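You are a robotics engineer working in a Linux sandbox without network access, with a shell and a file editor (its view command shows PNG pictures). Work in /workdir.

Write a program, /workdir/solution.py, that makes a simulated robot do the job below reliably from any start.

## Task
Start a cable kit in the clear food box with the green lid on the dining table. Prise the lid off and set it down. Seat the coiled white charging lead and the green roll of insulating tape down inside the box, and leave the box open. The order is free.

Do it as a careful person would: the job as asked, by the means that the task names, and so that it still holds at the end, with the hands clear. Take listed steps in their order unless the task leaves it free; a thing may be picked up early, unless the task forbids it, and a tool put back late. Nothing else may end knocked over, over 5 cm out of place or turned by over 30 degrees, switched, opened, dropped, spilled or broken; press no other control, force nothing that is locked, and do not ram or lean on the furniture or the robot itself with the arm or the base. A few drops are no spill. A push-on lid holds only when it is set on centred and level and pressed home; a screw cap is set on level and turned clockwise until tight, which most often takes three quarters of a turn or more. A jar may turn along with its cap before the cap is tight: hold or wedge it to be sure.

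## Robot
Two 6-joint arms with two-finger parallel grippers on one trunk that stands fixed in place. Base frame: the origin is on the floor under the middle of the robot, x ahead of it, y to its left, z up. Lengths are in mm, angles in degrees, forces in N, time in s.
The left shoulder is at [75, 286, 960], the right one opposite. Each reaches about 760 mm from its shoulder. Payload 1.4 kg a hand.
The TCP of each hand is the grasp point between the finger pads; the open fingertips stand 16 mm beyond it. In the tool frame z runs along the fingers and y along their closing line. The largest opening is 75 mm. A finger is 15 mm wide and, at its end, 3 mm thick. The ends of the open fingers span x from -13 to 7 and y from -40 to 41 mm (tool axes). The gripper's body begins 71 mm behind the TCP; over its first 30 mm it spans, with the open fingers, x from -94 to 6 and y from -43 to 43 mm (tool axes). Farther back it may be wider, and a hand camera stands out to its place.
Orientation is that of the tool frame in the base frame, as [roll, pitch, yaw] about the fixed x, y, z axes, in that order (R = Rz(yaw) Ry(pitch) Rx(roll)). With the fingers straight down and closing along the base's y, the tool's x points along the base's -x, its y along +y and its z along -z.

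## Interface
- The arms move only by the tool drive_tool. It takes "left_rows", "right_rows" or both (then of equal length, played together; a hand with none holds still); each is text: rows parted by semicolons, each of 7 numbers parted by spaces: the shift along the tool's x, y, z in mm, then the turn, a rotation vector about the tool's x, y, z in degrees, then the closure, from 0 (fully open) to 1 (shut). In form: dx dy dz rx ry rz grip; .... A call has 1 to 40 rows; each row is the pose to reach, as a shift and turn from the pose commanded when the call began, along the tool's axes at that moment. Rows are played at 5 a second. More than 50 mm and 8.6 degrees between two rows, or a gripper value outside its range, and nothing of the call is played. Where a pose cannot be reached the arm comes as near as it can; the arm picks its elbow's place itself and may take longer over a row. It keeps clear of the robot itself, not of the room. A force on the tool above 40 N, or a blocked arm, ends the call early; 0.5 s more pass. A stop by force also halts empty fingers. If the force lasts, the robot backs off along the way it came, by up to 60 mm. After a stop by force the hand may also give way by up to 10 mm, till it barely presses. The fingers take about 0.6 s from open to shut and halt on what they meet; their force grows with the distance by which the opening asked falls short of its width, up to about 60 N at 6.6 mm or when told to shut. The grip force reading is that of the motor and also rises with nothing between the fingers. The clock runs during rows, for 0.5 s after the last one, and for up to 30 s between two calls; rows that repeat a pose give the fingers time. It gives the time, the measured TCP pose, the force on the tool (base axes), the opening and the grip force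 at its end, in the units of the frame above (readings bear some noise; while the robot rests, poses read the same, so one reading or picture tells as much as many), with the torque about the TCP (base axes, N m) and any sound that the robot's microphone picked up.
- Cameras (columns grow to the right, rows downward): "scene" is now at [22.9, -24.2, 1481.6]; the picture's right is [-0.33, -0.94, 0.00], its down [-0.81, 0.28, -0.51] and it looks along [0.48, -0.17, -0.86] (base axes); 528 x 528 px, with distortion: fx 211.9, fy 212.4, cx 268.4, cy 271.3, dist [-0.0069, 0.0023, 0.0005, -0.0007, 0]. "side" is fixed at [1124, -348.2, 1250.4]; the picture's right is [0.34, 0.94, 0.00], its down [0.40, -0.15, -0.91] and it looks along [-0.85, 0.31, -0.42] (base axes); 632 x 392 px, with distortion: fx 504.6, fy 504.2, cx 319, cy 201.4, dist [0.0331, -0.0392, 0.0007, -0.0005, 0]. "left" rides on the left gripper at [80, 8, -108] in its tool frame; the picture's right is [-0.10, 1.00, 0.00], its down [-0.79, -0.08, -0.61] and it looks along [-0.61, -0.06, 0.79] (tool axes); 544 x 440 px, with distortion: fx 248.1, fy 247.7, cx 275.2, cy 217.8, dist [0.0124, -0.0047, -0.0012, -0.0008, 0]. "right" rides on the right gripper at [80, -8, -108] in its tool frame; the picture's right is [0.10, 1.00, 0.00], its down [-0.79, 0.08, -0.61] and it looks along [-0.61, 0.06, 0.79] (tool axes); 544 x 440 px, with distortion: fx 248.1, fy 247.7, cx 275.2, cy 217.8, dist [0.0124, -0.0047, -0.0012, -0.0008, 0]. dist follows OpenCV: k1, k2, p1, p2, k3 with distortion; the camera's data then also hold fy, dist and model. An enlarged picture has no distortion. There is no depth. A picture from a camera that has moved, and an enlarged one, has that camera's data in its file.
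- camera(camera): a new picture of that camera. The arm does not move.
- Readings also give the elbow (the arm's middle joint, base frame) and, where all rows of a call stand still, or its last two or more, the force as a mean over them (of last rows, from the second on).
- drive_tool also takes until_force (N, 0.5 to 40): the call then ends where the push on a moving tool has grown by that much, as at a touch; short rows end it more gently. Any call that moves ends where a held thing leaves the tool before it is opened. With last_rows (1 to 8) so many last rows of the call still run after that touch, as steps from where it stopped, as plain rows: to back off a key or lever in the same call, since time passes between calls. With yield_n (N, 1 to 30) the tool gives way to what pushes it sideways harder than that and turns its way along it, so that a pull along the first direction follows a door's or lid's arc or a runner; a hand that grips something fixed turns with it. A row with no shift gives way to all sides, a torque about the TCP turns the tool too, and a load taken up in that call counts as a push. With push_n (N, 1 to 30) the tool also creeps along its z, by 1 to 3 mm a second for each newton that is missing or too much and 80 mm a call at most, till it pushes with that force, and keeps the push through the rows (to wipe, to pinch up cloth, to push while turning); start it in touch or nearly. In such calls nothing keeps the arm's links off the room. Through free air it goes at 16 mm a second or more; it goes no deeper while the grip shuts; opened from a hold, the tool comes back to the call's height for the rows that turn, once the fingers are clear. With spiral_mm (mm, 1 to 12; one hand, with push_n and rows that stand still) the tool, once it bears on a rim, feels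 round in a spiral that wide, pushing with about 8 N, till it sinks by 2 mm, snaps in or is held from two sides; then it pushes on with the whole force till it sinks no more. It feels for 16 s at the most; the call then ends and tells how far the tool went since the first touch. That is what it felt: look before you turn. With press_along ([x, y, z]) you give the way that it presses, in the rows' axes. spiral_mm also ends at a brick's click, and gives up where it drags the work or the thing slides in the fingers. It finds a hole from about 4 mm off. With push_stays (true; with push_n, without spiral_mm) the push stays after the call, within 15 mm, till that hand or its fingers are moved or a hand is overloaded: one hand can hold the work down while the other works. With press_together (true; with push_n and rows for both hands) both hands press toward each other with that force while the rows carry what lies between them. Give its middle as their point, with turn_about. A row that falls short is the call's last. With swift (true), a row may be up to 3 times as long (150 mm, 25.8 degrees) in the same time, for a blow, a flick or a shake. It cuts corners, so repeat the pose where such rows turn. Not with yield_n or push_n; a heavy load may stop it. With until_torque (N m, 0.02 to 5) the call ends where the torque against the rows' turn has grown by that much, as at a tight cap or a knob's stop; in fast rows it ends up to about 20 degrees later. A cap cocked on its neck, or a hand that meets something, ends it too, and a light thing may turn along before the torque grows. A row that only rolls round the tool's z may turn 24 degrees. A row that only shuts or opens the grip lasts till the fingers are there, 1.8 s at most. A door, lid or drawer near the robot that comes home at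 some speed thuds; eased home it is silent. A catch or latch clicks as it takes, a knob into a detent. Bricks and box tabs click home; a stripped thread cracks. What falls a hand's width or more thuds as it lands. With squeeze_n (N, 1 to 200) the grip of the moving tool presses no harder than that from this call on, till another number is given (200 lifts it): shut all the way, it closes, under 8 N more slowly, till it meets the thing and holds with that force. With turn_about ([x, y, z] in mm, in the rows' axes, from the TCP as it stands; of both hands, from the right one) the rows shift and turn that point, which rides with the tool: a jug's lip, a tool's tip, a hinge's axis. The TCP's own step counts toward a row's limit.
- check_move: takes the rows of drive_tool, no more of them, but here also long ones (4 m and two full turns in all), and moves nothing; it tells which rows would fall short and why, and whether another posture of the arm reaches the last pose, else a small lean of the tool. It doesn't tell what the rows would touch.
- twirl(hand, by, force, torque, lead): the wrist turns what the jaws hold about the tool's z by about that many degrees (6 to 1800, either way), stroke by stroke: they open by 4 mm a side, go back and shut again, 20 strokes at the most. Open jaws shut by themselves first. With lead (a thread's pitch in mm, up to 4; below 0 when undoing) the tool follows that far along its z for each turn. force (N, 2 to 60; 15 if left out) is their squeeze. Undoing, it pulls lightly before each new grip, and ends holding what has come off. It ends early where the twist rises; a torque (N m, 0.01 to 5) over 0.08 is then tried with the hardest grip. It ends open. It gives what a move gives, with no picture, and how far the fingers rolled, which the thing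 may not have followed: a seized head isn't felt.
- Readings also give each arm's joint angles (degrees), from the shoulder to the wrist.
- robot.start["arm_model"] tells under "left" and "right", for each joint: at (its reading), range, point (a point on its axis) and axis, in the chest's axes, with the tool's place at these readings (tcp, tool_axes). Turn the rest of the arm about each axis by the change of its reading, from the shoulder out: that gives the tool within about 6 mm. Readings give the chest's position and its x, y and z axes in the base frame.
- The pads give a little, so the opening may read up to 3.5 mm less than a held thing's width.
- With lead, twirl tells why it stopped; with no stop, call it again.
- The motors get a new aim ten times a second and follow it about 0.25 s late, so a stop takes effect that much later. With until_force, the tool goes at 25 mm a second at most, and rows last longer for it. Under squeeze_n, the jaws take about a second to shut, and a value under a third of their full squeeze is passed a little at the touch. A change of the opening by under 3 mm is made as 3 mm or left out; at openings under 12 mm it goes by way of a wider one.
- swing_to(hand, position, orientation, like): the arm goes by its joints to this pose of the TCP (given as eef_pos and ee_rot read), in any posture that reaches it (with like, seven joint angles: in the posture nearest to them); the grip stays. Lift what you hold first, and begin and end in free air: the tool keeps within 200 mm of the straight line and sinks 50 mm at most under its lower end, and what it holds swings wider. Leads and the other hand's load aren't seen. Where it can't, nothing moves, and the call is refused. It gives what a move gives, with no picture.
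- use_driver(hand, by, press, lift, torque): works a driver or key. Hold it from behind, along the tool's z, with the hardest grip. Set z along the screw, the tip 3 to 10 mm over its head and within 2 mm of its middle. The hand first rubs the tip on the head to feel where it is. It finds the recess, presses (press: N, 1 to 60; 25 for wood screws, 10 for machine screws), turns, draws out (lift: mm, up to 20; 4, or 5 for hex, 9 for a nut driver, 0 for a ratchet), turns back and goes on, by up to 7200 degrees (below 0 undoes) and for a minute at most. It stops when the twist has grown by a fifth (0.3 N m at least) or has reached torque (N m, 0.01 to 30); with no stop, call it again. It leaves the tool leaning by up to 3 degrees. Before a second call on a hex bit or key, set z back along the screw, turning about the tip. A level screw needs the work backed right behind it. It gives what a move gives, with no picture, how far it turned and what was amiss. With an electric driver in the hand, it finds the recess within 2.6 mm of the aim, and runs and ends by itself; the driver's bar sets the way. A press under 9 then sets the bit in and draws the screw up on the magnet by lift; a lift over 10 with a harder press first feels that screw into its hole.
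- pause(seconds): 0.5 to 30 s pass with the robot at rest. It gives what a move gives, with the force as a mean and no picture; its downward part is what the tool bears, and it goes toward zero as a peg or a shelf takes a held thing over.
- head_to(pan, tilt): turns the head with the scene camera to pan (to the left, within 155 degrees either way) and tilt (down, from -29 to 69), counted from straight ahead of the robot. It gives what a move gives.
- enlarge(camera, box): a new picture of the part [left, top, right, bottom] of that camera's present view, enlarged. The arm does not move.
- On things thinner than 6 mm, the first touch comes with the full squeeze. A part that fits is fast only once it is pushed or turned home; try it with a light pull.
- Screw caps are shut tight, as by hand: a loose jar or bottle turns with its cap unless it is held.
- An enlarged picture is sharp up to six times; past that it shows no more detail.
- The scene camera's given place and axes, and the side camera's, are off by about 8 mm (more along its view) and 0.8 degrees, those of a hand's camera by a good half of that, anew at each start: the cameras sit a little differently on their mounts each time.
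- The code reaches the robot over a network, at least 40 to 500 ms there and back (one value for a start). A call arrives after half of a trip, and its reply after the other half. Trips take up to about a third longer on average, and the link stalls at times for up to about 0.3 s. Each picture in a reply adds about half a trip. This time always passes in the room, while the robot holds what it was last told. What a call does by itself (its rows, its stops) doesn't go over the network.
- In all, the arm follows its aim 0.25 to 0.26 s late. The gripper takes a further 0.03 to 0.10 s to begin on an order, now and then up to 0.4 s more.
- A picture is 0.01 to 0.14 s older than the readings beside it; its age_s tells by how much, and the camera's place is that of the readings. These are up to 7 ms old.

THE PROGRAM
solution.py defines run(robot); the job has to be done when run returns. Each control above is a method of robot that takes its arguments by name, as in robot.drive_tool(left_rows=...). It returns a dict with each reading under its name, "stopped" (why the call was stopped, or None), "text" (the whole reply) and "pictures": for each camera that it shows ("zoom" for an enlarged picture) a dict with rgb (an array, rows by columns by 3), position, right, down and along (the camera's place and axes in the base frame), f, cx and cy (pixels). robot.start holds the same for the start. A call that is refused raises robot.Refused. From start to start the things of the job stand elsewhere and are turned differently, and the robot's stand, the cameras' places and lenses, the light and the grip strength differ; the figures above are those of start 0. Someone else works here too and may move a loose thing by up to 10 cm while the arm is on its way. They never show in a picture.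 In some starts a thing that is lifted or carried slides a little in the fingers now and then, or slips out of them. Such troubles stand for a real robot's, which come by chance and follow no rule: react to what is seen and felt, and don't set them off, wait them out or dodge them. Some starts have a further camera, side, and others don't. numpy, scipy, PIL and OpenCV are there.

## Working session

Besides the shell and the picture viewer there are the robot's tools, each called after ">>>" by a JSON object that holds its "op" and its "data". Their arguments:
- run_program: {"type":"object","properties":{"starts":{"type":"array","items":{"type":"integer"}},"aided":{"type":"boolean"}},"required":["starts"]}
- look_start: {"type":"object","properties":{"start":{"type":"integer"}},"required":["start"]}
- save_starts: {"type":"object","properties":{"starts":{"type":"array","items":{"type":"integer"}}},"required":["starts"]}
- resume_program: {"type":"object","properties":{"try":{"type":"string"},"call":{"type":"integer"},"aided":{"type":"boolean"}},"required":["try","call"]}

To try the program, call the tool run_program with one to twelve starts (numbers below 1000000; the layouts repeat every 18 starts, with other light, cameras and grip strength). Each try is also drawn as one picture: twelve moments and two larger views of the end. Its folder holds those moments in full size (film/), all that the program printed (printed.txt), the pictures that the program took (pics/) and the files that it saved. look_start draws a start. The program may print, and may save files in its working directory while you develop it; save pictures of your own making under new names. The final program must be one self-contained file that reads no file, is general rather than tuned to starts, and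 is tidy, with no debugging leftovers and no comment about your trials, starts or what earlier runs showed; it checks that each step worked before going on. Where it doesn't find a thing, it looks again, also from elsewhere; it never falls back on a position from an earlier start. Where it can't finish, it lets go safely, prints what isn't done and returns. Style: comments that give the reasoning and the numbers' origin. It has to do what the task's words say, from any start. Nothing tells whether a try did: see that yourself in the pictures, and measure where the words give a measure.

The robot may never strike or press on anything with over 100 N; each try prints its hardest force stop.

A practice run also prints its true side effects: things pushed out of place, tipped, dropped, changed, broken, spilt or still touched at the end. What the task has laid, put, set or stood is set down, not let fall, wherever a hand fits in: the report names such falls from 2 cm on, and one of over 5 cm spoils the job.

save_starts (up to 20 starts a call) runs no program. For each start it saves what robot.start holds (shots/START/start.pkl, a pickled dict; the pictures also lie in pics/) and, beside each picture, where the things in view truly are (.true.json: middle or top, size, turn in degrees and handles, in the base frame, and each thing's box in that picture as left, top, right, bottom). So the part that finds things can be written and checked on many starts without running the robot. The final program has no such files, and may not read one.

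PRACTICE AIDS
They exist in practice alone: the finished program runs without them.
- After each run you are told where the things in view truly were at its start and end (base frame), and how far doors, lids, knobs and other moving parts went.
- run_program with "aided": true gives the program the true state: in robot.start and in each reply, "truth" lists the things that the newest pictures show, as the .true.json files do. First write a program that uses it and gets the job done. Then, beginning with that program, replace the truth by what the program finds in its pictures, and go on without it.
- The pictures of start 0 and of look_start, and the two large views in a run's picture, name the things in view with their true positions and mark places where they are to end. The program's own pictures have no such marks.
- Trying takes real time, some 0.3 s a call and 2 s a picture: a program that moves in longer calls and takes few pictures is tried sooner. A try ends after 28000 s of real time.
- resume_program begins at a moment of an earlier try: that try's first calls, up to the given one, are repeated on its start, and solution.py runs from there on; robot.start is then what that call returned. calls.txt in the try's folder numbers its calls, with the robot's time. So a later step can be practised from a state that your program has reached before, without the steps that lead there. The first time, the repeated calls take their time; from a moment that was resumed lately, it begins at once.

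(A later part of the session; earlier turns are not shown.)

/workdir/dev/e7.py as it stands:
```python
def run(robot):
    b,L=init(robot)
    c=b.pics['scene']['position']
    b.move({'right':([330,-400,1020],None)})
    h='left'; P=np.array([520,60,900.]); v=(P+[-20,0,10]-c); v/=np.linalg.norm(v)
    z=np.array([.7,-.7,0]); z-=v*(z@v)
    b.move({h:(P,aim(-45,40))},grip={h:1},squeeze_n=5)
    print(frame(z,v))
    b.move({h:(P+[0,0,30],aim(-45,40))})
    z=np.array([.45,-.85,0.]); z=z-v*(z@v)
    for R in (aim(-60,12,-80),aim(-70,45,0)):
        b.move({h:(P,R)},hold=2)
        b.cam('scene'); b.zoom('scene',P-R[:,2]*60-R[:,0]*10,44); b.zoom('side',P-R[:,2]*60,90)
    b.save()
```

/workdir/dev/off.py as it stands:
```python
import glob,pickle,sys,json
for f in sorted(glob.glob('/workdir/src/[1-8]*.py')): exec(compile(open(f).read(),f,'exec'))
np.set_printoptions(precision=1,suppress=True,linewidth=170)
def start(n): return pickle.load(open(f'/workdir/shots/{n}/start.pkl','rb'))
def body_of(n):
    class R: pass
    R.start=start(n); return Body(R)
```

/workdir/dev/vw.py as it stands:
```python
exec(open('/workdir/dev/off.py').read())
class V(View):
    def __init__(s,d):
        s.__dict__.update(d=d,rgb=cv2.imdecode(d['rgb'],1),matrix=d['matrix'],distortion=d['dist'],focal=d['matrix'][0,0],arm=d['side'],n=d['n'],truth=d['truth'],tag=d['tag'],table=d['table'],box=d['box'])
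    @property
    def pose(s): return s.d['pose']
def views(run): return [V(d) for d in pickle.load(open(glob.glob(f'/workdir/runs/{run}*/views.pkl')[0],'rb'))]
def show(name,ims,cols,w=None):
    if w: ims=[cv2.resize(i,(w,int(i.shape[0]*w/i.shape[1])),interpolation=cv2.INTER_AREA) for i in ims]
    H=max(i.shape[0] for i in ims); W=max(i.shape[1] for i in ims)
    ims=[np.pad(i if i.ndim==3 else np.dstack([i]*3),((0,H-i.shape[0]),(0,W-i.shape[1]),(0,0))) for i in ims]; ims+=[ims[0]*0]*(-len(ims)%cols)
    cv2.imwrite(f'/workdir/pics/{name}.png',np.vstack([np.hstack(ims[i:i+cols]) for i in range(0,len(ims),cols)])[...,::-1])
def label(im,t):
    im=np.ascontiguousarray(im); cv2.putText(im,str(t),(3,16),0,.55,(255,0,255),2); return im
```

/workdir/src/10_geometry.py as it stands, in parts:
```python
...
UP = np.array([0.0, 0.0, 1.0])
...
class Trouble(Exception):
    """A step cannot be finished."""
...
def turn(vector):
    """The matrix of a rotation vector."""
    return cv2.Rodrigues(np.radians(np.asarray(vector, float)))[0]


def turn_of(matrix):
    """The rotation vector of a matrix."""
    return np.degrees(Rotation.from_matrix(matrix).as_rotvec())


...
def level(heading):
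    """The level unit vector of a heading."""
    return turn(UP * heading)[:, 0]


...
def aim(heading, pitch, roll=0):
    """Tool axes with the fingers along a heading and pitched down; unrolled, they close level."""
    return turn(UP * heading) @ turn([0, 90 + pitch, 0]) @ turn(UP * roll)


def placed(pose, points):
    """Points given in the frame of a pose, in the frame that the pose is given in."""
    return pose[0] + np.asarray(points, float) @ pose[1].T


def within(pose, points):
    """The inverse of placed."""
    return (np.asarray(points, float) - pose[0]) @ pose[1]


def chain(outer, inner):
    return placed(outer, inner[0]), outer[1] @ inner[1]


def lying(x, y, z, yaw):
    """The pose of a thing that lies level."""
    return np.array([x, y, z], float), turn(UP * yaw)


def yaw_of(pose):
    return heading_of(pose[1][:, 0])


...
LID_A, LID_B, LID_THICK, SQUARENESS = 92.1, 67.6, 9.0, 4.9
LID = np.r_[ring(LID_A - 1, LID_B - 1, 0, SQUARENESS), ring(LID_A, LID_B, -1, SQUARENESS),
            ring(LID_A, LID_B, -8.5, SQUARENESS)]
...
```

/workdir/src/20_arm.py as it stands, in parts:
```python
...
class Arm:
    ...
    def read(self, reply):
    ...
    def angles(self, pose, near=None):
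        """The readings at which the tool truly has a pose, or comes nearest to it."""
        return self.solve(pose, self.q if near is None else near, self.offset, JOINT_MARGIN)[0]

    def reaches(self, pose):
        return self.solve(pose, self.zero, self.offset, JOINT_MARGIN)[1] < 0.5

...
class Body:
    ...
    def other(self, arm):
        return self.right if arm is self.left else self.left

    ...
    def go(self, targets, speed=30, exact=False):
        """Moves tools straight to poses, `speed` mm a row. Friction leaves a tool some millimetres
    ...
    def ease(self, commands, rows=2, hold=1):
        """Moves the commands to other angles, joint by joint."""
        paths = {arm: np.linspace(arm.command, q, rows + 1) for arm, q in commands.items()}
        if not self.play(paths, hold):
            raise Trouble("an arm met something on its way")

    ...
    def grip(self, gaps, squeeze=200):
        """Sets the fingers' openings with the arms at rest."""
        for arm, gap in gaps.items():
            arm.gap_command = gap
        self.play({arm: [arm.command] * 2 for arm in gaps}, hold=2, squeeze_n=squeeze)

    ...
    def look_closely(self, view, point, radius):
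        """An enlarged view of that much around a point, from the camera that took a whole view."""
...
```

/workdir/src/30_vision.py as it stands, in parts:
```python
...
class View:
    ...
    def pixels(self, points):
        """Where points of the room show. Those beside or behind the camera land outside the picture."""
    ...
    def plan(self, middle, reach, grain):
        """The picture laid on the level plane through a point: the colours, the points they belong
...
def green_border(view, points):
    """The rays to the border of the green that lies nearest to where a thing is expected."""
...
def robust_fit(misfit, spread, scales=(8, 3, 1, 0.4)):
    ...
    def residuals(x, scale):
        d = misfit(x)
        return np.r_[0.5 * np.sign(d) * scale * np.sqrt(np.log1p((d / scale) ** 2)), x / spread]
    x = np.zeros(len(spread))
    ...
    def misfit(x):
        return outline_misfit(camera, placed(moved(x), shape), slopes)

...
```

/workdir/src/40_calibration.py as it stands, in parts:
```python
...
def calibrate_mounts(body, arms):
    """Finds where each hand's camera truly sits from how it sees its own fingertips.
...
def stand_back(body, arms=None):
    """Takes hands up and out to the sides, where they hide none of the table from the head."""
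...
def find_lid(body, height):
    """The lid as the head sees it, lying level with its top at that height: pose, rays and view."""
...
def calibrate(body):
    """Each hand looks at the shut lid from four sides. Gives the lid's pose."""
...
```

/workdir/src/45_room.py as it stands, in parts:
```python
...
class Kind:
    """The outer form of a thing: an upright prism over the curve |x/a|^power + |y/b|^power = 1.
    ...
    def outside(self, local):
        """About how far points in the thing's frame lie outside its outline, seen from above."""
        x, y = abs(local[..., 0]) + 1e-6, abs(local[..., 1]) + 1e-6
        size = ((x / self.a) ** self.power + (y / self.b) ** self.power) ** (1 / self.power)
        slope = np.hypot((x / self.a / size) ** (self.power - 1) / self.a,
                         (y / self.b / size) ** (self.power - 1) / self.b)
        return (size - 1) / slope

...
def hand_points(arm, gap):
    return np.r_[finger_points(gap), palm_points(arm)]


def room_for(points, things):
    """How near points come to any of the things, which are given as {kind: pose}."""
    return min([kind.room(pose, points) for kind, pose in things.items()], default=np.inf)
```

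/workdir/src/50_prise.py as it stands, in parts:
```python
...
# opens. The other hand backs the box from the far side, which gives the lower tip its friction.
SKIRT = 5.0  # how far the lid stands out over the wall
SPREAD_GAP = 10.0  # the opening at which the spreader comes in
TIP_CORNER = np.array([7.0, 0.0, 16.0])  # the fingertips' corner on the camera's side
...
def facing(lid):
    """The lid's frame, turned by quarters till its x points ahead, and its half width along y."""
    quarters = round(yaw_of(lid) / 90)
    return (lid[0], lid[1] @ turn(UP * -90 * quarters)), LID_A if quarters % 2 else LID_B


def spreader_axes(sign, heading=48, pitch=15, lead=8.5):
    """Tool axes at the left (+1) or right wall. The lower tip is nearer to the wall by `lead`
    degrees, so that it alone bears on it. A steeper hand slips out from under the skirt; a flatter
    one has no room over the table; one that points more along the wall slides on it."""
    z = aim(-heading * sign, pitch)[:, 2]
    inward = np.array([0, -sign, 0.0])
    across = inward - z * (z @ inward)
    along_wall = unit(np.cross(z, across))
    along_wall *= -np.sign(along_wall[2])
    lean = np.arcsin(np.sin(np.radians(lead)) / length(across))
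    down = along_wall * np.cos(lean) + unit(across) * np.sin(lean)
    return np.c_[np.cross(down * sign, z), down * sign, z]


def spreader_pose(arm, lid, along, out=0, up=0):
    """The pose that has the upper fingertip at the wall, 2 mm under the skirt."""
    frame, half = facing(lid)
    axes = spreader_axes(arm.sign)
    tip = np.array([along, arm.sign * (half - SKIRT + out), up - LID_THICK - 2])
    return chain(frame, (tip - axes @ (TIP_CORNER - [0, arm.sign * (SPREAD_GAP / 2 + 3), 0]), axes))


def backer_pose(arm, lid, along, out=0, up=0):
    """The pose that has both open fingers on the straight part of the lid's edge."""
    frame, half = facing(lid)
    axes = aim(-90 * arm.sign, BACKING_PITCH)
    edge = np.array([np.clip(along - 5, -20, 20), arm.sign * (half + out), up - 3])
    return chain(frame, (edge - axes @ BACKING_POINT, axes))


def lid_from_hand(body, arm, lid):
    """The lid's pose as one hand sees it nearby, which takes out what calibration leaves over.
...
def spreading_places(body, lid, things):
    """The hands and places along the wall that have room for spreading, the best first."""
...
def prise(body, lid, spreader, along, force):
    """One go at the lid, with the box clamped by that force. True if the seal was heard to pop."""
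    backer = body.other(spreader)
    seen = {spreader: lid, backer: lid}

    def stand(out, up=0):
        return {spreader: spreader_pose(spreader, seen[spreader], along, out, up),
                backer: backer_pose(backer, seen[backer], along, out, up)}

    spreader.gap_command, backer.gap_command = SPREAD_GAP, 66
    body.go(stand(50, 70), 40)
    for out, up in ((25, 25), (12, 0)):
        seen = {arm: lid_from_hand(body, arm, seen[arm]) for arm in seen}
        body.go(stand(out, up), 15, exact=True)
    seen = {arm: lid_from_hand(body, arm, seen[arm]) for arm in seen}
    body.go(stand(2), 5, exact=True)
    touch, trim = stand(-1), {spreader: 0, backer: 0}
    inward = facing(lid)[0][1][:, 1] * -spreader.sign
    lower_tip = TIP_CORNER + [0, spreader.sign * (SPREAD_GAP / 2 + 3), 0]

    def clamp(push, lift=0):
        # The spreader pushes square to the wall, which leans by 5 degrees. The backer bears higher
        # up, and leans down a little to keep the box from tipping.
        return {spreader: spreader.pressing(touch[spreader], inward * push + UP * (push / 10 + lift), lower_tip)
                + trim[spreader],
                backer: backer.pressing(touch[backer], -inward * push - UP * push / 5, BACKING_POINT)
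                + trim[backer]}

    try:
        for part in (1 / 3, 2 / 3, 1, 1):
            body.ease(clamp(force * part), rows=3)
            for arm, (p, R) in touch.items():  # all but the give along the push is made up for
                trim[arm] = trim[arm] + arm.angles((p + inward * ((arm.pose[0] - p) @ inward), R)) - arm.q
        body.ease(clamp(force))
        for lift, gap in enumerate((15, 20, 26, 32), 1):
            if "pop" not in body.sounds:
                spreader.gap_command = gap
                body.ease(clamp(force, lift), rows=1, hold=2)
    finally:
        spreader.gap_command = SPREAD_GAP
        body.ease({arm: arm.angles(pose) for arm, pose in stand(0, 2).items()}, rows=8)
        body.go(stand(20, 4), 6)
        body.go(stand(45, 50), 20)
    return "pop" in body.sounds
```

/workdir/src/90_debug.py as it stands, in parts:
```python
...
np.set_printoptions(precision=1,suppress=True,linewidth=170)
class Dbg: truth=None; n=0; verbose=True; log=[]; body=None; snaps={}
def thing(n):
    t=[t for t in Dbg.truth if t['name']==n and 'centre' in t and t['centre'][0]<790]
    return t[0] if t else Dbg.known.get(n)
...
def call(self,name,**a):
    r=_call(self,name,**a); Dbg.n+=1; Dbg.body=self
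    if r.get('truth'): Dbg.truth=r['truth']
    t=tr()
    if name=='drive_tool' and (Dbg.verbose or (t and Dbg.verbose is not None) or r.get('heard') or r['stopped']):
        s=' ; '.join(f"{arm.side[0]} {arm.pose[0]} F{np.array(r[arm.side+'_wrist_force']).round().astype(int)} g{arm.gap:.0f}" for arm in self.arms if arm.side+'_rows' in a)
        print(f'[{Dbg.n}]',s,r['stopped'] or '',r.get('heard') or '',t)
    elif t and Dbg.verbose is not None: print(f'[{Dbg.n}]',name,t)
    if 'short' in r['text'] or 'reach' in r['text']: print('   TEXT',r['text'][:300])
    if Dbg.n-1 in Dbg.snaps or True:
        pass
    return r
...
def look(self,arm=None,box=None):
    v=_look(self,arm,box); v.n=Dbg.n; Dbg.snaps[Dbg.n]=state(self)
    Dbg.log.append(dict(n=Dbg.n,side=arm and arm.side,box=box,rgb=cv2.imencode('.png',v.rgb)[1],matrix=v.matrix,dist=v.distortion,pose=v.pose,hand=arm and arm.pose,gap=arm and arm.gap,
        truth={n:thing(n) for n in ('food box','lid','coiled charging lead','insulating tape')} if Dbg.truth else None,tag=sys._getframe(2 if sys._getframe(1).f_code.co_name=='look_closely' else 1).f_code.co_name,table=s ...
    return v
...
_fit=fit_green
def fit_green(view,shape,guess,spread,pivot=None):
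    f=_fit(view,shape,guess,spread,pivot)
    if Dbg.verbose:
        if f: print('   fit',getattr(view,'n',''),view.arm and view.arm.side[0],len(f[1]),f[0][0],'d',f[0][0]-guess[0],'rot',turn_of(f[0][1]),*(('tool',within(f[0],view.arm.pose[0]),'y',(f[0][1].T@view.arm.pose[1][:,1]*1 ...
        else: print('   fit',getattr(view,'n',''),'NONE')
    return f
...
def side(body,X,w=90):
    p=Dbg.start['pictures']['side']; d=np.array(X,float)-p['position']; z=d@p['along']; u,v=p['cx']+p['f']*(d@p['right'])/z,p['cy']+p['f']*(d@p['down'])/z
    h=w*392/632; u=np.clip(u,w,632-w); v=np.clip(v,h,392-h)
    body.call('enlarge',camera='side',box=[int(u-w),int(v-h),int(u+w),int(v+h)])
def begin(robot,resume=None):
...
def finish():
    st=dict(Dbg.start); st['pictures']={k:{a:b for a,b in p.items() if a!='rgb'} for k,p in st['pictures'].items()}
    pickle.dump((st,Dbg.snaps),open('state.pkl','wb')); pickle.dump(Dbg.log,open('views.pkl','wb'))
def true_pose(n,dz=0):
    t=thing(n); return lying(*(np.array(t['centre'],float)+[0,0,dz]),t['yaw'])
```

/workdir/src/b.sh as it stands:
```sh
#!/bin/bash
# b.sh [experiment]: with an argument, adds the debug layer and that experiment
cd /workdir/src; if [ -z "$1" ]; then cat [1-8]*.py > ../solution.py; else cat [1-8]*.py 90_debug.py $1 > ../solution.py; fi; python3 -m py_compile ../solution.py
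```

```bash
cd /workdir/src; cat > 55_lid.py <<'E'
# ---------------------------------------------------------------- moving the lid

# The loose lid is pinched where it stands out over the wall, with the hand nearly level.
PINCH_GAP = 26.0
PINCH_PITCH = 5.0
LAYING_PITCH = 15.0  # keeps the hand's rail off the table while the lid's far edge is on it


def pinch_pose(arm, lid, heading, out=0, up=0):
    """The pose with the lid's edge between the fingers. The lower tip goes 2 mm beyond the wall:
    the box yields, and so the finger is surely as far under the skirt as it can be."""
    frame, half = facing(lid)
    axes = aim(-heading * arm.sign, PINCH_PITCH, -90 * arm.sign)
    tip = np.array([-half * np.cos(np.radians(heading)), arm.sign * (half - SKIRT - 2 + out), up - LID_THICK / 2])
    return chain(frame, (tip - axes @ [0, 0, 16], axes))


def laying_pose(arm, held, place, heading, table):
    """The pose that has the held lid's middle over a place and its far edge on the table."""
    axes = aim(heading, LAYING_PITCH, -90 * arm.sign)
    lid = chain((np.zeros(3), axes), held)
    return np.r_[place[:2] - lid[0][:2], table - placed(lid, LID)[:, 2].min()], axes


def laying_place(body, arm, held, box, things):
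    """The nearest bare place for the lid and the heading for the hand, with a cost; or None."""
    places = []
    for ahead, aside, heading in itertools.product(range(-20, 241, 20), range(0, 381, 20), (80, 60, 40)):
        place = box[0] + [ahead, aside * arm.sign, 0]
        places.append((np.hypot(ahead, aside) + (80 - heading), place, -heading * arm.sign))
    hand = hand_points(arm, 36)
    for cost, place, heading in sorted(places, key=lambda place: place[0]):
        pose = laying_pose(arm, held, place, heading, body.table)
        outline = placed(chain(pose, held), LID[::3]) * [1, 1, 0] + UP * body.table
        if outline[:, 0].min() < box[0][0] - 110 or outline[:, 0].max() > box[0][0] + 230:
            continue
        flat = lying(*place[:2], 0, yaw_of(chain(pose, held)))
        if any(LID_KIND.outside(within(flat, thing[0])) < 0 for thing in things.values()):
            continue
        back = pose[0] - 30 * level(heading) - 16 * UP, pose[1]
        if (room_for(outline, {BOX: box}) > 25 and room_for(outline, things) > 35
                and room_for(np.r_[placed(pose, hand), placed(back, hand)], {BOX: box, **things}) > 12
                and arm.reaches(pose) and arm.reaches(back)):
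            return cost, place, heading
    return None


def held_lid(body, arm, expected):
    """The lid's pose in the hand, as its camera sees it."""
    fit = fit_green(body.look(arm), LID, chain(arm.pose, expected), [4] * 3 + [6] * 3, arm.pose[0])
    if fit is None or arm.gap < 3:
        raise Trouble("the lid is not in the hand")
    return within(arm.pose, fit[0][0]), arm.pose[1].T @ fit[0][1]


def take_lid_off(body, lid, box, things):
    plans = []
    for arm in body.arms:
        heading = next((h for h in (90, 86, 82, 78, 74) if all(
            arm.reaches(pinch_pose(arm, lid, h, out, up)) for out, up in ((0, 0), (30, 0), (0, 30)))), None)
        if heading:
            pose = pinch_pose(arm, lid, heading)
            held = within(pose, lid[0]), pose[1].T @ turn(pose[1][:, 0] * -PINCH_PITCH * arm.sign) @ lid[1]
            held = held[1] @ within(lid, pose[0]) * -1, held[1]
            spot = laying_place(body, arm, held, box, things)
            room = room_for(placed(pinch_pose(arm, lid, heading, 15), hand_points(arm, PINCH_GAP)), things)
            if spot:
                plans.append((spot[0] + 10 * (90 - heading) - 10 * min(room, 15), arm, heading, held, spot))
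    if not plans:
        raise Trouble("there is no room for the lid")
    _, arm, heading, held, (_, place, laying_heading) = min(plans, key=lambda plan: plan[0])
    print('pinch', arm.side, heading, place, laying_heading, held[0], turn_of(held[1]))
    stand_back(body, [body.other(arm)])
    arm.gap_command = PINCH_GAP
    body.go({arm: pinch_pose(arm, lid, heading, 50, 60)})
    for out, up in ((30, 25), (14, 0)):
        lid = lid_from_hand(body, arm, lid)
        body.go({arm: pinch_pose(arm, lid, heading, out, up)}, 15, exact=True)
    lid = lid_from_hand(body, arm, lid)
    body.go({arm: pinch_pose(arm, lid, heading)}, 4, exact=True)
    Dbg.snap(body, arm)
    body.grip({arm: 0})
    Dbg.snap(body, arm)
    body.go({arm: pinch_pose(arm, lid, heading, 2, 40)}, 5)
    held = held_lid(body, arm, held)
    print('held', held[0], turn_of(held[1]), arm.gap)
    Dbg.snap(body, arm)
    pose = laying_pose(arm, held, place, laying_heading, body.table)
    high = aim(laying_heading, PINCH_PITCH, -90 * arm.sign)
    body.go({arm: (np.r_[pose[0][:2], arm.pose[0][2]], high)}, 15)
    body.go({arm: (pose[0] + 15 * UP, pose[1])}, 12, exact=True)
    held = held_lid(body, arm, held)
    print('held', held[0], turn_of(held[1]), arm.gap)
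    pose = laying_pose(arm, held, place, laying_heading, body.table - 1)
    body.go({arm: pose}, 4, exact=True)
    Dbg.snap(body, arm)
    # The near edge sinks with the lower finger, till that is just over the table.
    for gap in (18, 27, 36):
        arm.gap_command = gap
        spare = placed(pose, hand_points(arm, 36))[:, 2].min() - body.table - 4
        body.go({arm: (pose[0] - UP * spare * (gap - 9) / 27, pose[1])}, 3)
    Dbg.snap(body, arm)
    body.shift(arm, -25 * level(laying_heading), speed=6)
    Dbg.snap(body, arm)
    stand_back(body, [arm])


E
cat >> 90_debug.py <<'E'
def snap(body,arm):
    if 'side' in Dbg.start['pictures'] and Dbg.snaps_on: side(body,arm.pose[0]+arm.pose[1][:,2]*50,110)
Dbg.snap=staticmethod(snap); Dbg.snaps_on=True
def true_things():
    return {TAPE:true_pose('insulating tape',9.5),COIL:true_pose('coiled charging lead',11)}
def true_things_cal(body,shift):
    t=true_things(); return {TAPE:(t[TAPE][0]+shift,t[TAPE][1]),Kind('c',52,52,22):(t[COIL][0]+shift,t[COIL][1])}
E
sed -i 's/def spreader_axes(sign, heading=48, pitch=15, lead=8.5)/def spreader_axes(sign, heading=46, pitch=19, lead=8)/' 50_prise.py
cat > x5.py <<'E'
def run(robot):
    body=begin(robot); Dbg.verbose=None
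    try:
        print('unsure',len(calibrate_mounts(body,body.arms))); lid=calibrate(body)
        shift=lid[0]-true_pose('lid',5)[0]; print('shift',shift)
        whole=body.look(); things=true_things_cal(body,shift)
        for p in things.values(): body.look_closely(whole,p[0],80)
        places=spreading_places(body,lid,things)
        if not places: print('no place'); return
        Dbg.verbose=True
        for N in (15,20):
            if prise(body,lid,*places[0],N): break
            stand_back(body); lid=find_lid(body,body.table+73)[0]
        else: print('NO POP'); return
        print('POPPED',places[0][0].side,places[0][1],N)
        lid=lid_from_hand(body,places[0][0],lid); box=lying(*lid[0][:2],body.table+69,yaw_of(lid))
        take_lid_off(body,lid,box,things)
        whole=body.look(); body.look_closely(whole,box[0]-30*UP,130)
    except Trouble as e: print('TROUBLE',e)
    finally: finish()
E
./b.sh x5.py
```

```text
(no output)
```

>>> {"op": "run_program", "data": {"starts": [3], "aided": true}}

```text
start 3: the program ran to its end; ended at 51 s after 52 calls; force stops 0; side effects: food box/cap is still touched; picture: runs/024_start3/film.png
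truly, at the start (base frame, mm): food box middle [530.0, -50.0, 795.0], turned 0.0 degrees; coiled charging lead middle [471.0, -281.0, 771.0], turned -86.0 degrees; insulating tape middle [579.0, 76.0, 769.0], turned 140.0 degrees; lid middle [530.0, -50.0, 828.0], turned 0.0 degrees
truly, at the end (base frame, mm): food box middle [538.0, -52.0, 796.0], turned -2.0 degrees; coiled charging lead middle [471.0, -281.0, 771.0], turned -86.0 degrees; food box top [538.0, -51.0, 765.0], turned -2.0 degrees; insulating tape middle [579.0, 76.0, 769.0], turned 140.0 degrees; lid middle [538.0, -52.0, 830.0], turned -2.0 degrees; salt mill middle [853.0, -144.0, 810.0], turned -90.0 degrees; salt mill top middle [853.0, -144.0, 881.0], turned to 0.0 degrees (shut 0.0, open 360.0); mayonnaise bottle middle [902.0, 53.0, 847.0], turned -40.0 degrees; mill tray middle [898.0, -138.0, 767.0], turned -82.0 degrees; chilli sauce bottle middle [902.0, -32.0, 829.0], turned -30.0 degrees; lid middle [902.0, -32.0, 886.0], turned -30.0 degrees; lid middle [902.0, 53.0, 921.0], turned -40.0 degrees; condiment caddy middle [928.0, 55.0, 867.0], turned -87.0 degrees; wallet flap middle [922.0, -255.0, 780.0], turned to -0.0 degrees (shut 0.0, open 175.0); pepper mill middle [942.0, -132.0, 810.0], turned -90.0 degrees; wallet middle [922.0, -255.0, 766.0], turned -86.0 degrees
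truly, parts that move: salt mill top turns from 0 (shut) to 360 (open) degrees: 0 at the start, 0 to 0 on the way, 0 at the end; wallet flap turns from 0 (shut) to 175 (open) degrees: -0 at the start, -0 to -0 on the way, -0 at the end; pepper mill top turns from 0 (shut) to 360 (open) degrees: 0 at the start, 0 to 0 on the way, 0 at the end
10 ; r [ 524.9 -155.5  850.5] F[ 0 -1  1] g66   
[31] r [ 521.6 -155.5  840.5] F[ 0 -1  2] g66   
[32] r [ 521.3 -154.8  840.7] F[ 0 -1  1] g66   
   fit 33 l 141 [521.7 -48.  835.4] d [-1.3 -1.   0.3] rot [-0.6 -0.6 -0.3] tool [ -5.6 104.1  10. ] y [-55. -13. -82.]
   fit 34 r 181 [521.7 -48.9 827.6] d [-0.4 -1.  -7.2] rot [-6.8  0.1 -0.2] tool [  -0.1 -106.8    0.5] y [-100.    0.   -0.]
[35] l [515.1  42.7 820.9] F[-2  1  2] g10 ; r [ 519.1 -144.9  823.6] F[-8 -1  0] g66   
[36] l [515.8  40.3 818.4] F[-1  2  3] g10 ; r [ 522.2 -144.1  823. ] F[-6 -1  1] g66   
[37] r [ 522.3 -144.3  822.8] F[-2  0  0] g66   
   fit 38 l 111 [521.7 -47.7 835.3] d [-0.   0.3 -0.1] rot [-0.5 -0.8 -0. ] tool [ -6.2  88.1 -16. ] y [-56. -14. -82.]
   fit 39 r 133 [521.7 -48.8 827.2] d [ 0.   0.1 -0.4] rot [-6.5  0.2 -0.2] tool [  1.  -94.4 -15.2] y [-100.    1.   -0.]
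[40] l [514.3  33.2 818.9] F[ 1  1 -1] g10 ; r [ 522.2 -135.5  823. ] F[ 1 -1  1] g66   
[41] l [516.6  31.4 820. ] F[-2  2  2] g10 ; r [ 522.6 -134.9  822.5] F[-3 -1  2] g66   
[42] l [516.8  31.4 820. ] F[-1  2  2] g10 ; r [ 522.6 -134.7  822. ] F[-1 -2  3] g66   
[43] l [515.8  29.3 821.3] F[1 6 0] g10 ; r [ 521.8 -132.4  822.6] F[-5 -6  1] g66   box [530, -49, 795] y0 t0 | lid [530, -49, 828] y0 t0
[44] l [515.   27.7 821.5] F[-1 11  1] g10 ; r [ 521.7 -130.3  822.5] F[  1 -10   4] g66   box [531, -49, 795] y0 t0 | lid [531, -49, 828] y0 t0
[45] l [514.3  26.  822.2] F[-2 15  0] g10 ; r [ 521.7 -128.1  822.6] F[ -3 -15   5] g66   
[46] l [514.6  25.9 821.7] F[-3 16  2] g10 ; r [ 521.6 -128.   822.3] F[ -5 -16   6] g66   
[47] l [515.5  25.6 818. ] F[-4 17  2] g10 ; r [ 521.8 -127.8  822.1] F[ -6 -17   6] g66   box [532, -49, 795] y0 t0 | lid [532, -49, 828] y0 t0
[48] l [516.3  25.9 819.9] F[-2 16  1] g15 ; r [ 521.9 -127.8  822.1] F[ -5 -15   6] g66   
[49] l [517.2  26.3 820.8] F[-2 17  0] g20 ; r [ 522.1 -127.8  822.1] F[ -6 -17   6] g66   
[50] l [519.   26.7 823.5] F[-2 17 -2] g25 ; r [ 522.6 -128.7  821.7] F[ -6 -17   5] g66   box [533, -49, 796] y-1 t2 | lid [533, -50, 830] y-1 t2
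[51] l [524.1  26.3 834. ] F[-2 17 -2] g32 ; r [ 523.6 -129.4  822. ] F[ -5 -17   6] g66   box [535, -50, 795] y-1 t0 | lid [535, -50, 828] y-1 t0
[52] l [528.2  32.3 835.4] F[0 1 1] g9 ; r [ 528.3 -138.9  821.3] F[0 0 1] g66 stopped in row 7 (left hand): the held thing left the tool; the commanded pose is now the measured one  box [538, -52, 796] y-2 t1 | lid [538, -52, 830] y-2 t1
TROUBLE an arm met something on its way
```

```bash
cd /workdir; grep -n "fit\|adjust\|shift\|unsure" runs/024_start3/printed.txt | cut -c1-200; cat > dev/r3.py <<'E'
exec(open('/workdir/dev/vw.py').read())
vs=[v for v in views('024') if v.tag=='lid_from_hand']
ims=[]
for v in vs:
    im=v.rgb.copy(); L=lying(521.7,-48,834.5,0); sl=green_border(v,placed(L,LID))
    for u in v.pixels(placed(L,LID)).astype(int): cv2.circle(im,tuple(u),1,(0,0,255),-1)
    for s in sl: cv2.circle(im,tuple((v.matrix@[*s,1])[:2].astype(int)),1,(255,0,0),-1)
    ims.append(label(im,v.n))
show('t',ims,3)
E
python3 dev/r3.py
```

```text
2:unsure 0
3:adjust 9 [524.4 -50.4 833.9] -0.5 worst 0.82 [-0.4 -0.2  0.2  2.7 -0.  -0.7] [ 0.2 -0.   0.2  1.8  0.9 -2.4] [-2.1 -1.2 -2.6 -0.1 -0.   0. ] [-5.4 -0.8  2.6] [-1.8 10.3 -0.5] 0.6s
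4:shift [-5.6 -0.4  0.9]
6:   fit 28 l 141 [523.  -47.  835.1] d [-1.4  3.4  1.2] rot [-0.6 -0.5 -0.4] tool [ -5.9 124.4  55.1] y [-56. -13. -82.]
7:   fit 29 r 114 [522.1 -47.9 834.9] d [-2.2  2.5  1. ] rot [-0.   0.1 -0.2] tool [   1.8 -137.5   54.3] y [-100.    1.   -1.]
11:   fit 33 l 141 [521.7 -48.  835.4] d [-1.3 -1.   0.3] rot [-0.6 -0.6 -0.3] tool [ -5.6 104.1  10. ] y [-55. -13. -82.]
12:   fit 34 r 181 [521.7 -48.9 827.6] d [-0.4 -1.  -7.2] rot [-6.8  0.1 -0.2] tool [  -0.1 -106.8    0.5] y [-100.    0.   -0.]
16:   fit 38 l 111 [521.7 -47.7 835.3] d [-0.   0.3 -0.1] rot [-0.5 -0.8 -0. ] tool [ -6.2  88.1 -16. ] y [-56. -14. -82.]
17:   fit 39 r 133 [521.7 -48.8 827.2] d [ 0.   0.1 -0.4] rot [-6.5  0.2 -0.2] tool [  1.  -94.4 -15.2] y [-100.    1.   -0.]
```

View /workdir/pics/t.png

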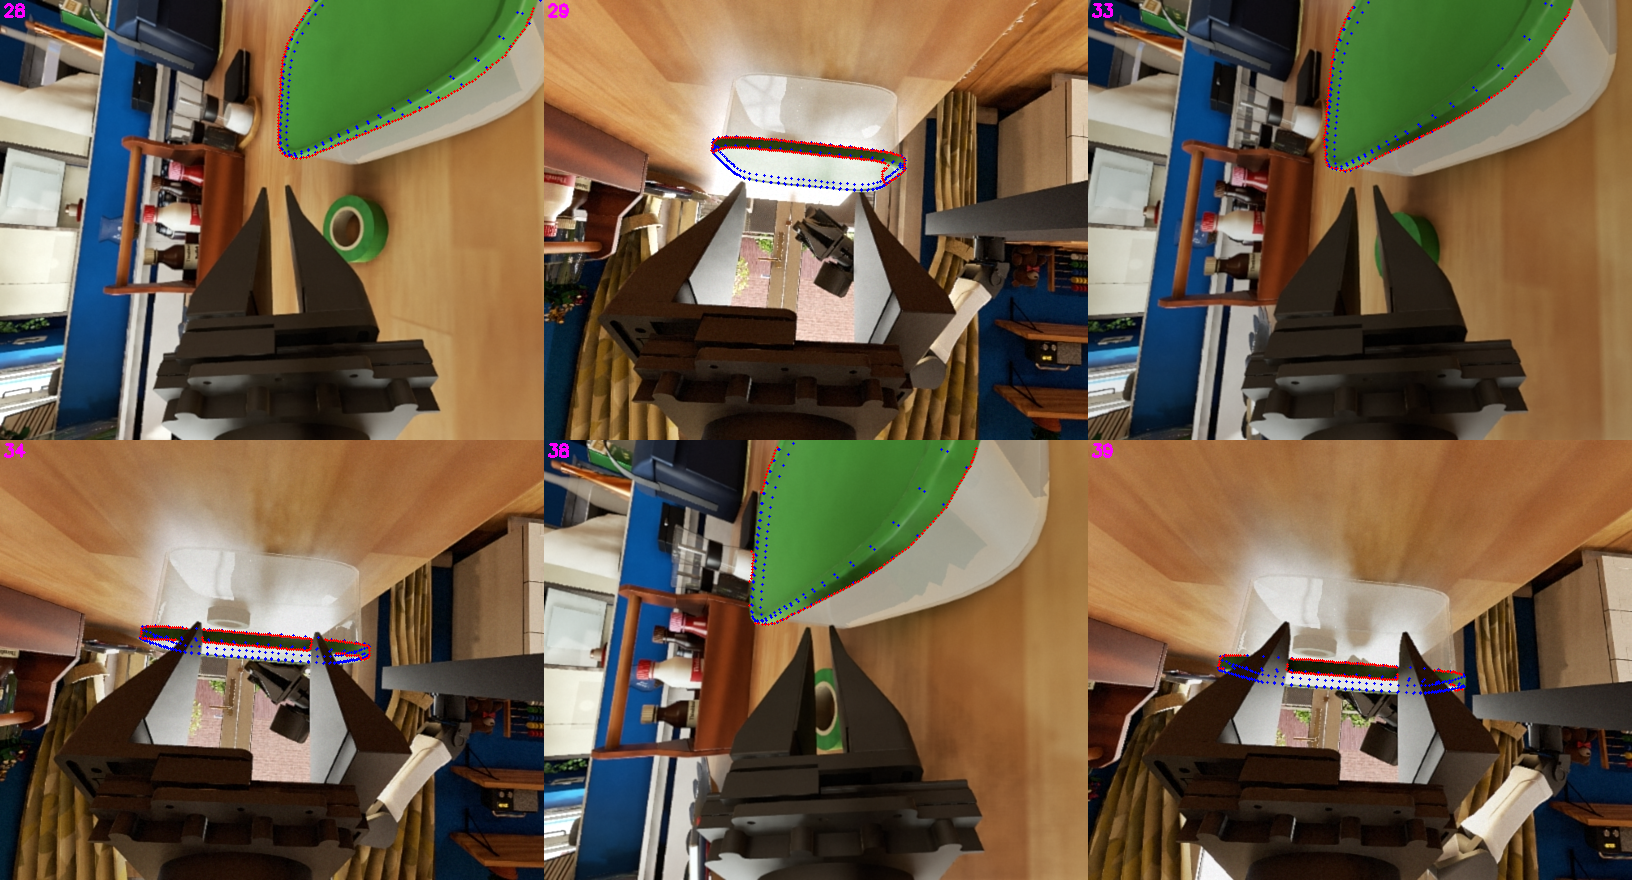

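```bash
cd /workdir/src; python3 - <<'E'
s=open('30_vision.py').read()
s=s.replace('''        d = misfit(x)
        return np.r_[0.5 * np.sign(d) * scale * np.sqrt(np.log1p((d / scale) ** 2)), x / spread]''','''        d = misfit(x)  # neighbours share their errors, so all together count as ten points
        return np.r_[np.sign(d) * scale * np.sqrt(np.log1p((d / scale) ** 2) * 10 / len(d)), x / spread]''')
open('30_vision.py','w').write(s)
s=open('50_prise.py').read()
s=s.replace('''    seen = {spreader: lid, backer: lid}

    def stand(out, up=0):
        return {spreader: spreader_pose(spreader, seen[spreader], along, out, up),
                backer: backer_pose(backer, seen[backer], along, out, up)}
''','''    seen = lid

    def stand(out, up=0):
        return {spreader: spreader_pose(spreader, seen, along, out, up),
                backer: backer_pose(backer, lid, along, out, up)}
''')
s=s.replace("seen = {arm: lid_from_hand(body, arm, seen[arm]) for arm in seen}","seen = lid_from_hand(body, spreader, seen)")
s=s.replace('''        spreader.gap_command = SPREAD_GAP
        body.ease({arm: arm.angles(pose) for arm, pose in stand(0, 2).items()}, rows=8)
''','''        if "pop" in body.sounds:  # lets the lid down on the rim again
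            spreader.gap_command = SPREAD_GAP
        body.ease({arm: arm.angles(pose) for arm, pose in stand(0, 2).items()}, rows=8)
''')
s=s.replace("def spreader_axes(sign, heading=46, pitch=19, lead=8)","def spreader_axes(sign, heading, pitch, lead)").replace("axes = spreader_axes(arm.sign)","axes = spreader_axes(arm.sign, *SLANT)").replace("SKIRT = 5.0","SLANT = 48, 15, 8.5\nSKIRT = 5.0")
s=s.replace('''        body.ease(clamp(force))
''','''        body.ease(clamp(force))
        Dbg.probe(body, spreader, seen)
''').replace('''rows=1, hold=2)
''','''rows=1, hold=2)
                Dbg.probe(body, spreader, seen)
''')
open('50_prise.py','w').write(s)
E
cat >> 90_debug.py <<'E'
def probe(body,S,lid):
    if not Dbg.probing: return
    f=(_fit(body.look(S),LID,lid,[8]*3+[4]*3,S.pose[0]) or (lid,))[0]; d=np.array([0,S.sign*(S.gap/2+3),0])
    u,l=within(f,placed(S.pose,TIP_CORNER-d)),within(f,placed(S.pose,TIP_CORNER+d)); z=f[1].T@S.pose[1]
    print(f"   g{S.gap:.0f} up {u[0]:.0f},{abs(u[1]):.1f},{u[2]:.1f} low {l[0]:.1f},{abs(l[1]):.1f},{l[2]:.1f} lead {np.degrees(np.arcsin(-z[1,1])):.1f} nz {abs(z[1,2]):.2f} p {np.degrees(np.arcsin(-z[2,2])):.0f} z{S.pose[0][2]:.0f}",f"t{thing('food box')['tilt']},{thing('lid')['tilt']}" if Dbg.truth else '',body.sounds)
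Dbg.probe=staticmethod(probe); Dbg.probing=True
E
cat > x6.py <<'E'
TRIES=[((46,19,8),24),((48,15,8.5),7),((48,15,8.5),10),((48,15,8.5),14)]
def run(robot):
    global SLANT
    body=begin(robot,('024_start3',26)); Dbg.verbose=None
    try:
        shift=np.array([-6.5,1.5,.9])
        for SLANT,N in TRIES:
            t=true_pose('lid',5); print(SLANT,N,t[0])
            try:
                if prise(body,(t[0]+shift,t[1]),body.left,5,N): break
            except Trouble as e: print(e)
    finally: finish()
E
./b.sh x6.py; sed -n 22,30p ../runs/024_start3/calls.txt | cut -c1-120
```

```text
22 17.6 s camera
23 20.7 s drive_tool
24 20.8 s camera
25 20.9 s enlarge
26 21.0 s enlarge
27 25.5 s drive_tool
28 25.5 s camera
29 25.7 s camera
30 27.3 s drive_tool
```

>>> {"op": "resume_program", "data": {"try": "024_start3", "call": 26, "aided": true}}

```text
start 3: the program ran to its end; ended at 80 s after 54 calls; force stops 0; side effects: none; picture: runs/025_start3/film.png
truly, at the start (base frame, mm): food box middle [530.0, -50.0, 795.0], turned 0.0 degrees; coiled charging lead middle [471.0, -281.0, 771.0], turned -86.0 degrees; insulating tape middle [579.0, 76.0, 769.0], turned 140.0 degrees; lid middle [530.0, -50.0, 828.0], turned 0.0 degrees
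truly, at the end (base frame, mm): food box middle [534.0, -50.0, 795.0], turned -2.0 degrees; coiled charging lead middle [471.0, -281.0, 771.0], turned -86.0 degrees; food box top [534.0, -50.0, 764.0], turned -2.0 degrees; insulating tape middle [579.0, 76.0, 769.0], turned 140.0 degrees; lid middle [534.0, -50.0, 829.0], turned -2.0 degrees; salt mill top middle [853.0, -144.0, 881.0], turned to 0.0 degrees (shut 0.0, open 360.0); salt mill middle [853.0, -144.0, 810.0], turned -90.0 degrees; mayonnaise bottle middle [902.0, 53.0, 847.0], turned -40.0 degrees; lid middle [902.0, 53.0, 921.0], turned -40.0 degrees; mill tray middle [898.0, -138.0, 767.0], turned -82.0 degrees; lid middle [902.0, -32.0, 886.0], turned -30.0 degrees; chilli sauce bottle middle [902.0, -32.0, 829.0], turned -30.0 degrees; condiment caddy middle [928.0, 55.0, 867.0], turned -87.0 degrees; wallet flap middle [922.0, -255.0, 780.0], turned to -0.0 degrees (shut 0.0, open 175.0); wallet middle [922.0, -255.0, 766.0], turned -86.0 degrees; pepper mill top middle [942.0, -132.0, 881.0], turned to 0.0 degrees (shut 0.0, open 360.0)
truly, parts that move: salt mill top turns from 0 (shut) to 360 (open) degrees: 0 at the start, 0 to 0 on the way, 0 at the end; pepper mill top turns from 0 (shut) to 360 (open) degrees: 0 at the start, 0 to 0 on the way, 0 at the end; wallet flap turns from 0 (shut) to 175 (open) degrees: -0 at the start, -0 to -0 on the way, -0 at the end
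box [530, -50, 795] y0 t0 | lid [530, -50, 828] y0 t0 | coil [471, -281, 771] y-86 t0 | tape [579, 76, 769] y140 t0
(46, 19, 8) 24 [530. -50. 833.]
   g10 up 4,63.8,-10.9 low -4.4,61.4,-24.3 lead 8.7 nz 0.66 p 19 z823 t0,0 
   g15 up 7,64.7,-8.5 low -4.2,61.5,-25.8 lead 8.7 nz 0.66 p 19 z823 t0,0 
   g20 up 8,65.6,-7.7 low -5.8,61.4,-28.6 lead 9.5 nz 0.66 p 19 z823 t1,1 
   g26 up 10,67.0,-6.8 low -7.4,61.0,-33.1 lead 10.9 nz 0.66 p 17 z825 t2,2 
   g32 up 15,68.8,11.5 low -4.2,61.8,-20.6 lead 10.7 nz 0.64 p 16 z836 t0,0 
(48, 15, 8.5) 7 [532. -50. 833.]
   g10 up 4,63.8,-11.0 low -4.1,61.7,-24.5 lead 7.7 nz 0.71 p 16 z819 t1,1 
   g15 up 6,64.7,-8.4 low -4.2,61.8,-26.1 lead 7.8 nz 0.70 p 16 z821 t1,1 
[76] l [521.1  28.5 823.5] F[-1  7 -1] g20 ; r [ 524.7 -131.   817.5] F[ 1 -5  1] g66  pop box [534, -50, 798] y-1 t1 | lid [534, -50, 833] y-1 t1
   g20 up 7,65.7,-7.8 low -5.9,61.5,-29.8 lead 9.3 nz 0.72 p 14 z823 t1,1 pop
```

```bash
cd /workdir/src; python3 - <<'E'
s=open('90_debug.py').read()
s=s.replace("Dbg.n+=1; Dbg.body=self","Dbg.n+=1; Dbg.body=self; Dbg.last=r if 'left_eef_pos' in r else Dbg.last").replace("class Dbg: truth","class Dbg: last=None; truth")
s=s.replace('''print(f"   g{S.gap:.0f} up''','''print(f"   g{S.gap:.1f} G{Dbg.last[S.side+'_grasp_force']} up''')
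open('90_debug.py','w').write(s)
E
sed -i '1s/.*/TRIES=[((64,32,7),10),((60,30,7.5),10),((56,27,8),10),((53,22,8),10),((48,15,8.5),10)]/' x6.py; ./b.sh x6.py; grep -l pop ../runs/*/printed.txt
```

```text
../runs/011_start1/printed.txt
../runs/020_start3/printed.txt
../runs/021_start3/printed.txt
../runs/025_start3/printed.txt
```

>>> {"op": "resume_program", "data": {"try": "024_start3", "call": 26, "aided": true}}

```text
start 3: the program ran to its end; ended at 166 s after 141 calls; force stops 0; side effects: none; picture: runs/026_start3/film.png
truly, at the start (base frame, mm): food box middle [530.0, -50.0, 795.0], turned 0.0 degrees; coiled charging lead middle [471.0, -281.0, 771.0], turned -86.0 degrees; insulating tape middle [579.0, 76.0, 769.0], turned 140.0 degrees; lid middle [530.0, -50.0, 828.0], turned 0.0 degrees
truly, at the end (base frame, mm): food box middle [544.0, -46.0, 795.0], turned -3.0 degrees; coiled charging lead middle [471.0, -281.0, 771.0], turned -86.0 degrees; insulating tape middle [579.0, 76.0, 769.0], turned 140.0 degrees; lid middle [543.0, -45.0, 829.0], turned -2.0 degrees; salt mill top middle [853.0, -144.0, 881.0], turned to 0.0 degrees (shut 0.0, open 360.0); salt mill middle [853.0, -144.0, 810.0], turned -90.0 degrees; mayonnaise bottle middle [902.0, 53.0, 847.0], turned -40.0 degrees; lid middle [902.0, 53.0, 921.0], turned -40.0 degrees; mill tray middle [898.0, -138.0, 767.0], turned -82.0 degrees; lid middle [902.0, -32.0, 886.0], turned -30.0 degrees; chilli sauce bottle middle [902.0, -32.0, 829.0], turned -30.0 degrees; condiment caddy middle [928.0, 55.0, 867.0], turned -87.0 degrees; wallet flap middle [922.0, -255.0, 780.0], turned to -0.0 degrees (shut 0.0, open 175.0); wallet middle [922.0, -255.0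, 766.0], turned -86.0 degrees; relish bottle middle [946.0, 131.0, 842.0], turned -60.0 degrees; pepper mill top middle [942.0, -132.0, 881.0], turned to 0.0 degrees (shut 0.0, open 360.0)
truly, parts that move: salt mill top turns from 0 (shut) to 360 (open) degrees: 0 at the start, 0 to 0 on the way, 0 at the end; wallet flap turns from 0 (shut) to 175 (open) degrees: -0 at the start, -0 to -0 on the way, -0 at the end; pepper mill top turns from 0 (shut) to 360 (open) degrees: 0 at the start, 0 to 0 on the way, 0 at the end
box [530, -50, 795] y0 t0 | lid [530, -50, 828] y0 t0 | coil [471, -281, 771] y-86 t0 | tape [579, 76, 769] y140 t0
(64, 32, 7) 10 [530. -50. 833.]
   g10.2 G0.1 up 3,64.2,-9.8 low -11.1,62.9,-17.1 lead 4.8 nz 0.76 p 33 z824 t0,0 
   g15.3 G0.1 up 6,64.4,-8.0 low -12.7,62.6,-17.5 lead 4.7 nz 0.77 p 33 z825 t0,0 
   g20.1 G0.0 up 9,65.2,-7.2 low -13.8,62.7,-18.9 lead 5.4 nz 0.78 p 31 z828 t2,2 
   g25.8 G0.1 up 13,66.9,-6.1 low -14.9,63.4,-20.5 lead 6.4 nz 0.81 p 29 z832 t4,4 
   g31.8 G0.0 up 15,67.6,-5.4 low -18.5,63.2,-22.4 lead 6.6 nz 0.81 p 28 z833 t4,5 
(60, 30, 7.5) 10 [531. -49. 833.]
   g9.9 G0.1 up 3,64.1,-10.9 low -10.5,62.5,-19.4 lead 6.0 nz 0.74 p 31 z823 t0,0 
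   g14.7 G0.0 up 6,64.5,-8.6 low -11.5,62.4,-19.8 lead 5.9 nz 0.75 p 31 z824 t0,0 
   g19.5 G0.0 up 7,65.2,-7.9 low -14.0,62.4,-21.7 lead 6.2 nz 0.75 p 30 z825 t1,1 
   g25.5 G0.1 up 10,66.0,-6.9 low -16.0,62.1,-23.7 lead 7.0 nz 0.77 p 29 z827 t2,2 
   g32.4 G0.0 up 15,68.2,-4.8 low -17.2,62.6,-25.5 lead 8.3 nz 0.79 p 26 z831 t4,4 
(56, 27, 8) 10 [535. -47. 833.]
   g10.5 G0.1 up 3,65.0,-10.3 low -10.2,62.6,-20.4 lead 8.2 nz 0.73 p 27 z821 t0,0 
   g15.3 G0.0 up 4,65.9,-7.4 low -12.0,62.8,-20.6 lead 8.3 nz 0.74 p 27 z823 t0,0 
   g20.1 G0.2 up 6,66.5,-6.5 low -14.3,62.7,-22.5 lead 8.3 nz 0.74 p 27 z823 t0,0 
   g25.8 G0.1 up 10,68.8,-4.4 low -14.9,63.3,-23.9 lead 9.9 nz 0.76 p 24 z828 t3,3 
   g31.8 G0.0 up 15,70.4,6.9 low -13.6,63.5,-17.1 lead 10.5 nz 0.77 p 22 z837 t3,3 
(53, 22, 8) 10 [539. -47. 833.]
   g9.9 G0.1 up 4,64.3,-10.9 low -6.3,62.1,-22.5 lead 8.1 nz 0.74 p 22 z820 t0,0 
   g14.7 G0.0 up 7,65.2,-7.8 low -6.9,62.3,-23.0 lead 8.3 nz 0.74 p 21 z822 t0,0 
   g19.5 G0.1 up 10,66.1,-6.7 low -7.3,62.1,-25.5 lead 9.1 nz 0.75 p 20 z825 t2,2 
   g26.4 G0.1 up 14,68.9,1.5 low -6.6,62.9,-22.9 lead 10.7 nz 0.76 p 17 z832 t3,3 
   g32.1 G0.1 up 17,69.6,7.3 low -7.1,62.4,-21.6 lead 10.8 nz 0.76 p 17 z835 t2,2 
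(48, 15, 8.5) 10 [542. -47. 833.]
   g10.2 G0.0 up 5,64.4,-10.1 low -2.7,62.0,-23.9 lead 8.6 nz 0.72 p 15 z820 t0,0 
[163] l [533.2  31.7 821.8] F[ 1  9 -3] g15 ; r [ 533.  -125.3  817. ] F[  1 -10   3] g66  pop lid [545, -45, 830] y-2 t1
   g15.0 G0.2 up 7,64.0,-9.3 low -3.4,60.5,-27.2 lead 9.6 nz 0.72 p 14 z822 t0,1 pop
```

```bash
cd /workdir; grep -B8 -A2 pop runs/011_start1/printed.txt | cut -c1-220; ls runs/011_start1; diff -q runs/011_start1/solution.py dev/e8.py; grep -n "wall_pose\|press" dev/e7.py dev/e8.py | cut -c1-220 | head -20
```

```text
[23] r at [530.7 -72.7 821. ] err [ 17.3 -43.2  -3.3] F [-4.9, -9.4, 2.0] gap 65.6 0.8   box [531, 2, 796] y3 t1 | lid [530, 3, 830] y3 t1
[24] l at [520.   76.1 812.4] err [ 31.8  43.  -10.6] F [-2.2, 13.2, 1.8] gap 10.0 0.2   box [530, 2, 796] y3 t1 | lid [530, 3, 830] y3 t1
[24] r at [530.2 -71.2 820.7] err [ 22.9 -58.4  -6.4] F [-0.6, -13.3, 3.0] gap 65.6 0.3   box [530, 2, 796] y3 t1 | lid [530, 3, 830] y3 t1
[25] l at [519.4  74.8 812.6] err [ 42.2  53.5 -13.8] F [0.1, 16.8, 2.2] gap 10.0 0.0   box [530, 2, 796] y3 t1 | lid [530, 2, 829] y3 t1
[25] r at [530.1 -69.7 820.1] err [ 29.6 -73.1 -10. ] F [-1.1, -15.6, 2.7] gap 65.6 0.2   box [530, 2, 796] y3 t1 | lid [530, 2, 829] y3 t1
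  lid left 170 172 [-6.8 -5.8  2.  -1.1 -0.2  2. ] tool in lid [ -7.   79.7 -18.9] z [ 60. -75. -27.] y [-50. -10. -86.]
OPEN
[29] l at [519.8  74.9 813.8] err [ 41.9  53.5 -13.9] F [-2.6, 16.8, 2.0] gap 12.8 0.1   box [530, 2, 796] y3 t1 | lid [530, 2, 829] y3 t1
[30] l at [520.   74.8 815.3] err [ 41.4  53.3 -13.7] F [-1.3, 17.1, 0.7] gap 16.4 0.1  ['heard:pop'] box [530, 1, 795] y4 t0 | lid [530, 3, 831] y4 t0
[31] l at [520.5  74.8 816.3] err [ 41.1  53.2 -14. ] F [-1.7, 16.1, 0.2] gap 19.2 0.0   box [530, 1, 795] y4 t0 | lid [529, 3, 832] y4 t1
[32] l at [520.9  74.9 817.5] err [ 40.8  53.3 -14.2] F [-3.0, 16.4, 1.4] gap 22.0 0.1   box [529, 1, 795] y4 t0 | lid [529, 3, 833] y4 t2
calls.txt
film
film.png
fit_12.png
fit_13.png
fit_16.png
fit_17.png
fit_20.png
fit_26.png
fit_35.png
fit_8.png
fit_9.png
log.pkl
moves.pkl
pics
printed.txt
solution.py
Files runs/011_start1/solution.py and dev/e8.py differ
dev/e8.py:4:    Rl,ul=wall_pose(1,48,15,8); Rr=aim(90,42)
```

```bash
cd /workdir/src; python3 - <<'E'
s=open('50_prise.py').read()
s=s.replace("for lift, gap in enumerate((15, 20, 26, 32), 1):","for lift, gap in STEPS:").replace("up - LID_THICK - 2])","up - DEPTH])").replace("SKIRT = 5.0","STEPS = list(enumerate((15, 20, 26, 32), 1))\nDEPTH = 11\nSKIRT = 5.0")
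open('50_prise.py','w').write(s)
E
cat > x6.py <<'E'
TRIES=[((53,22,8),14,11,[(0,24)]),((53,22,7),14,11,[(-1,15),(-2,19),(-2,23)]),((53,22,8),14,18,[(-1,16),(-1,20),(-1,24),(-1,28)]),((44,13,7),14,10,[(1,15),(2,20)]),((47,15,6.5),14,9.5,[(1,15),(2,20)])]
def run(robot):
    global SLANT,DEPTH,STEPS
    body=begin(robot,('024_start3',26)); Dbg.verbose=None
    try:
        shift=np.array([-6.5,1.5,.9])
        for SLANT,N,DEPTH,STEPS in TRIES:
            t=true_pose('lid',5); print(SLANT,N,DEPTH,t[0])
            try:
                if prise(body,(t[0]+shift,t[1]),body.left,5,N): break
            except Trouble as e: print(e)
    finally: finish()
E
./b.sh x6.py
```

```text
(no output)
```

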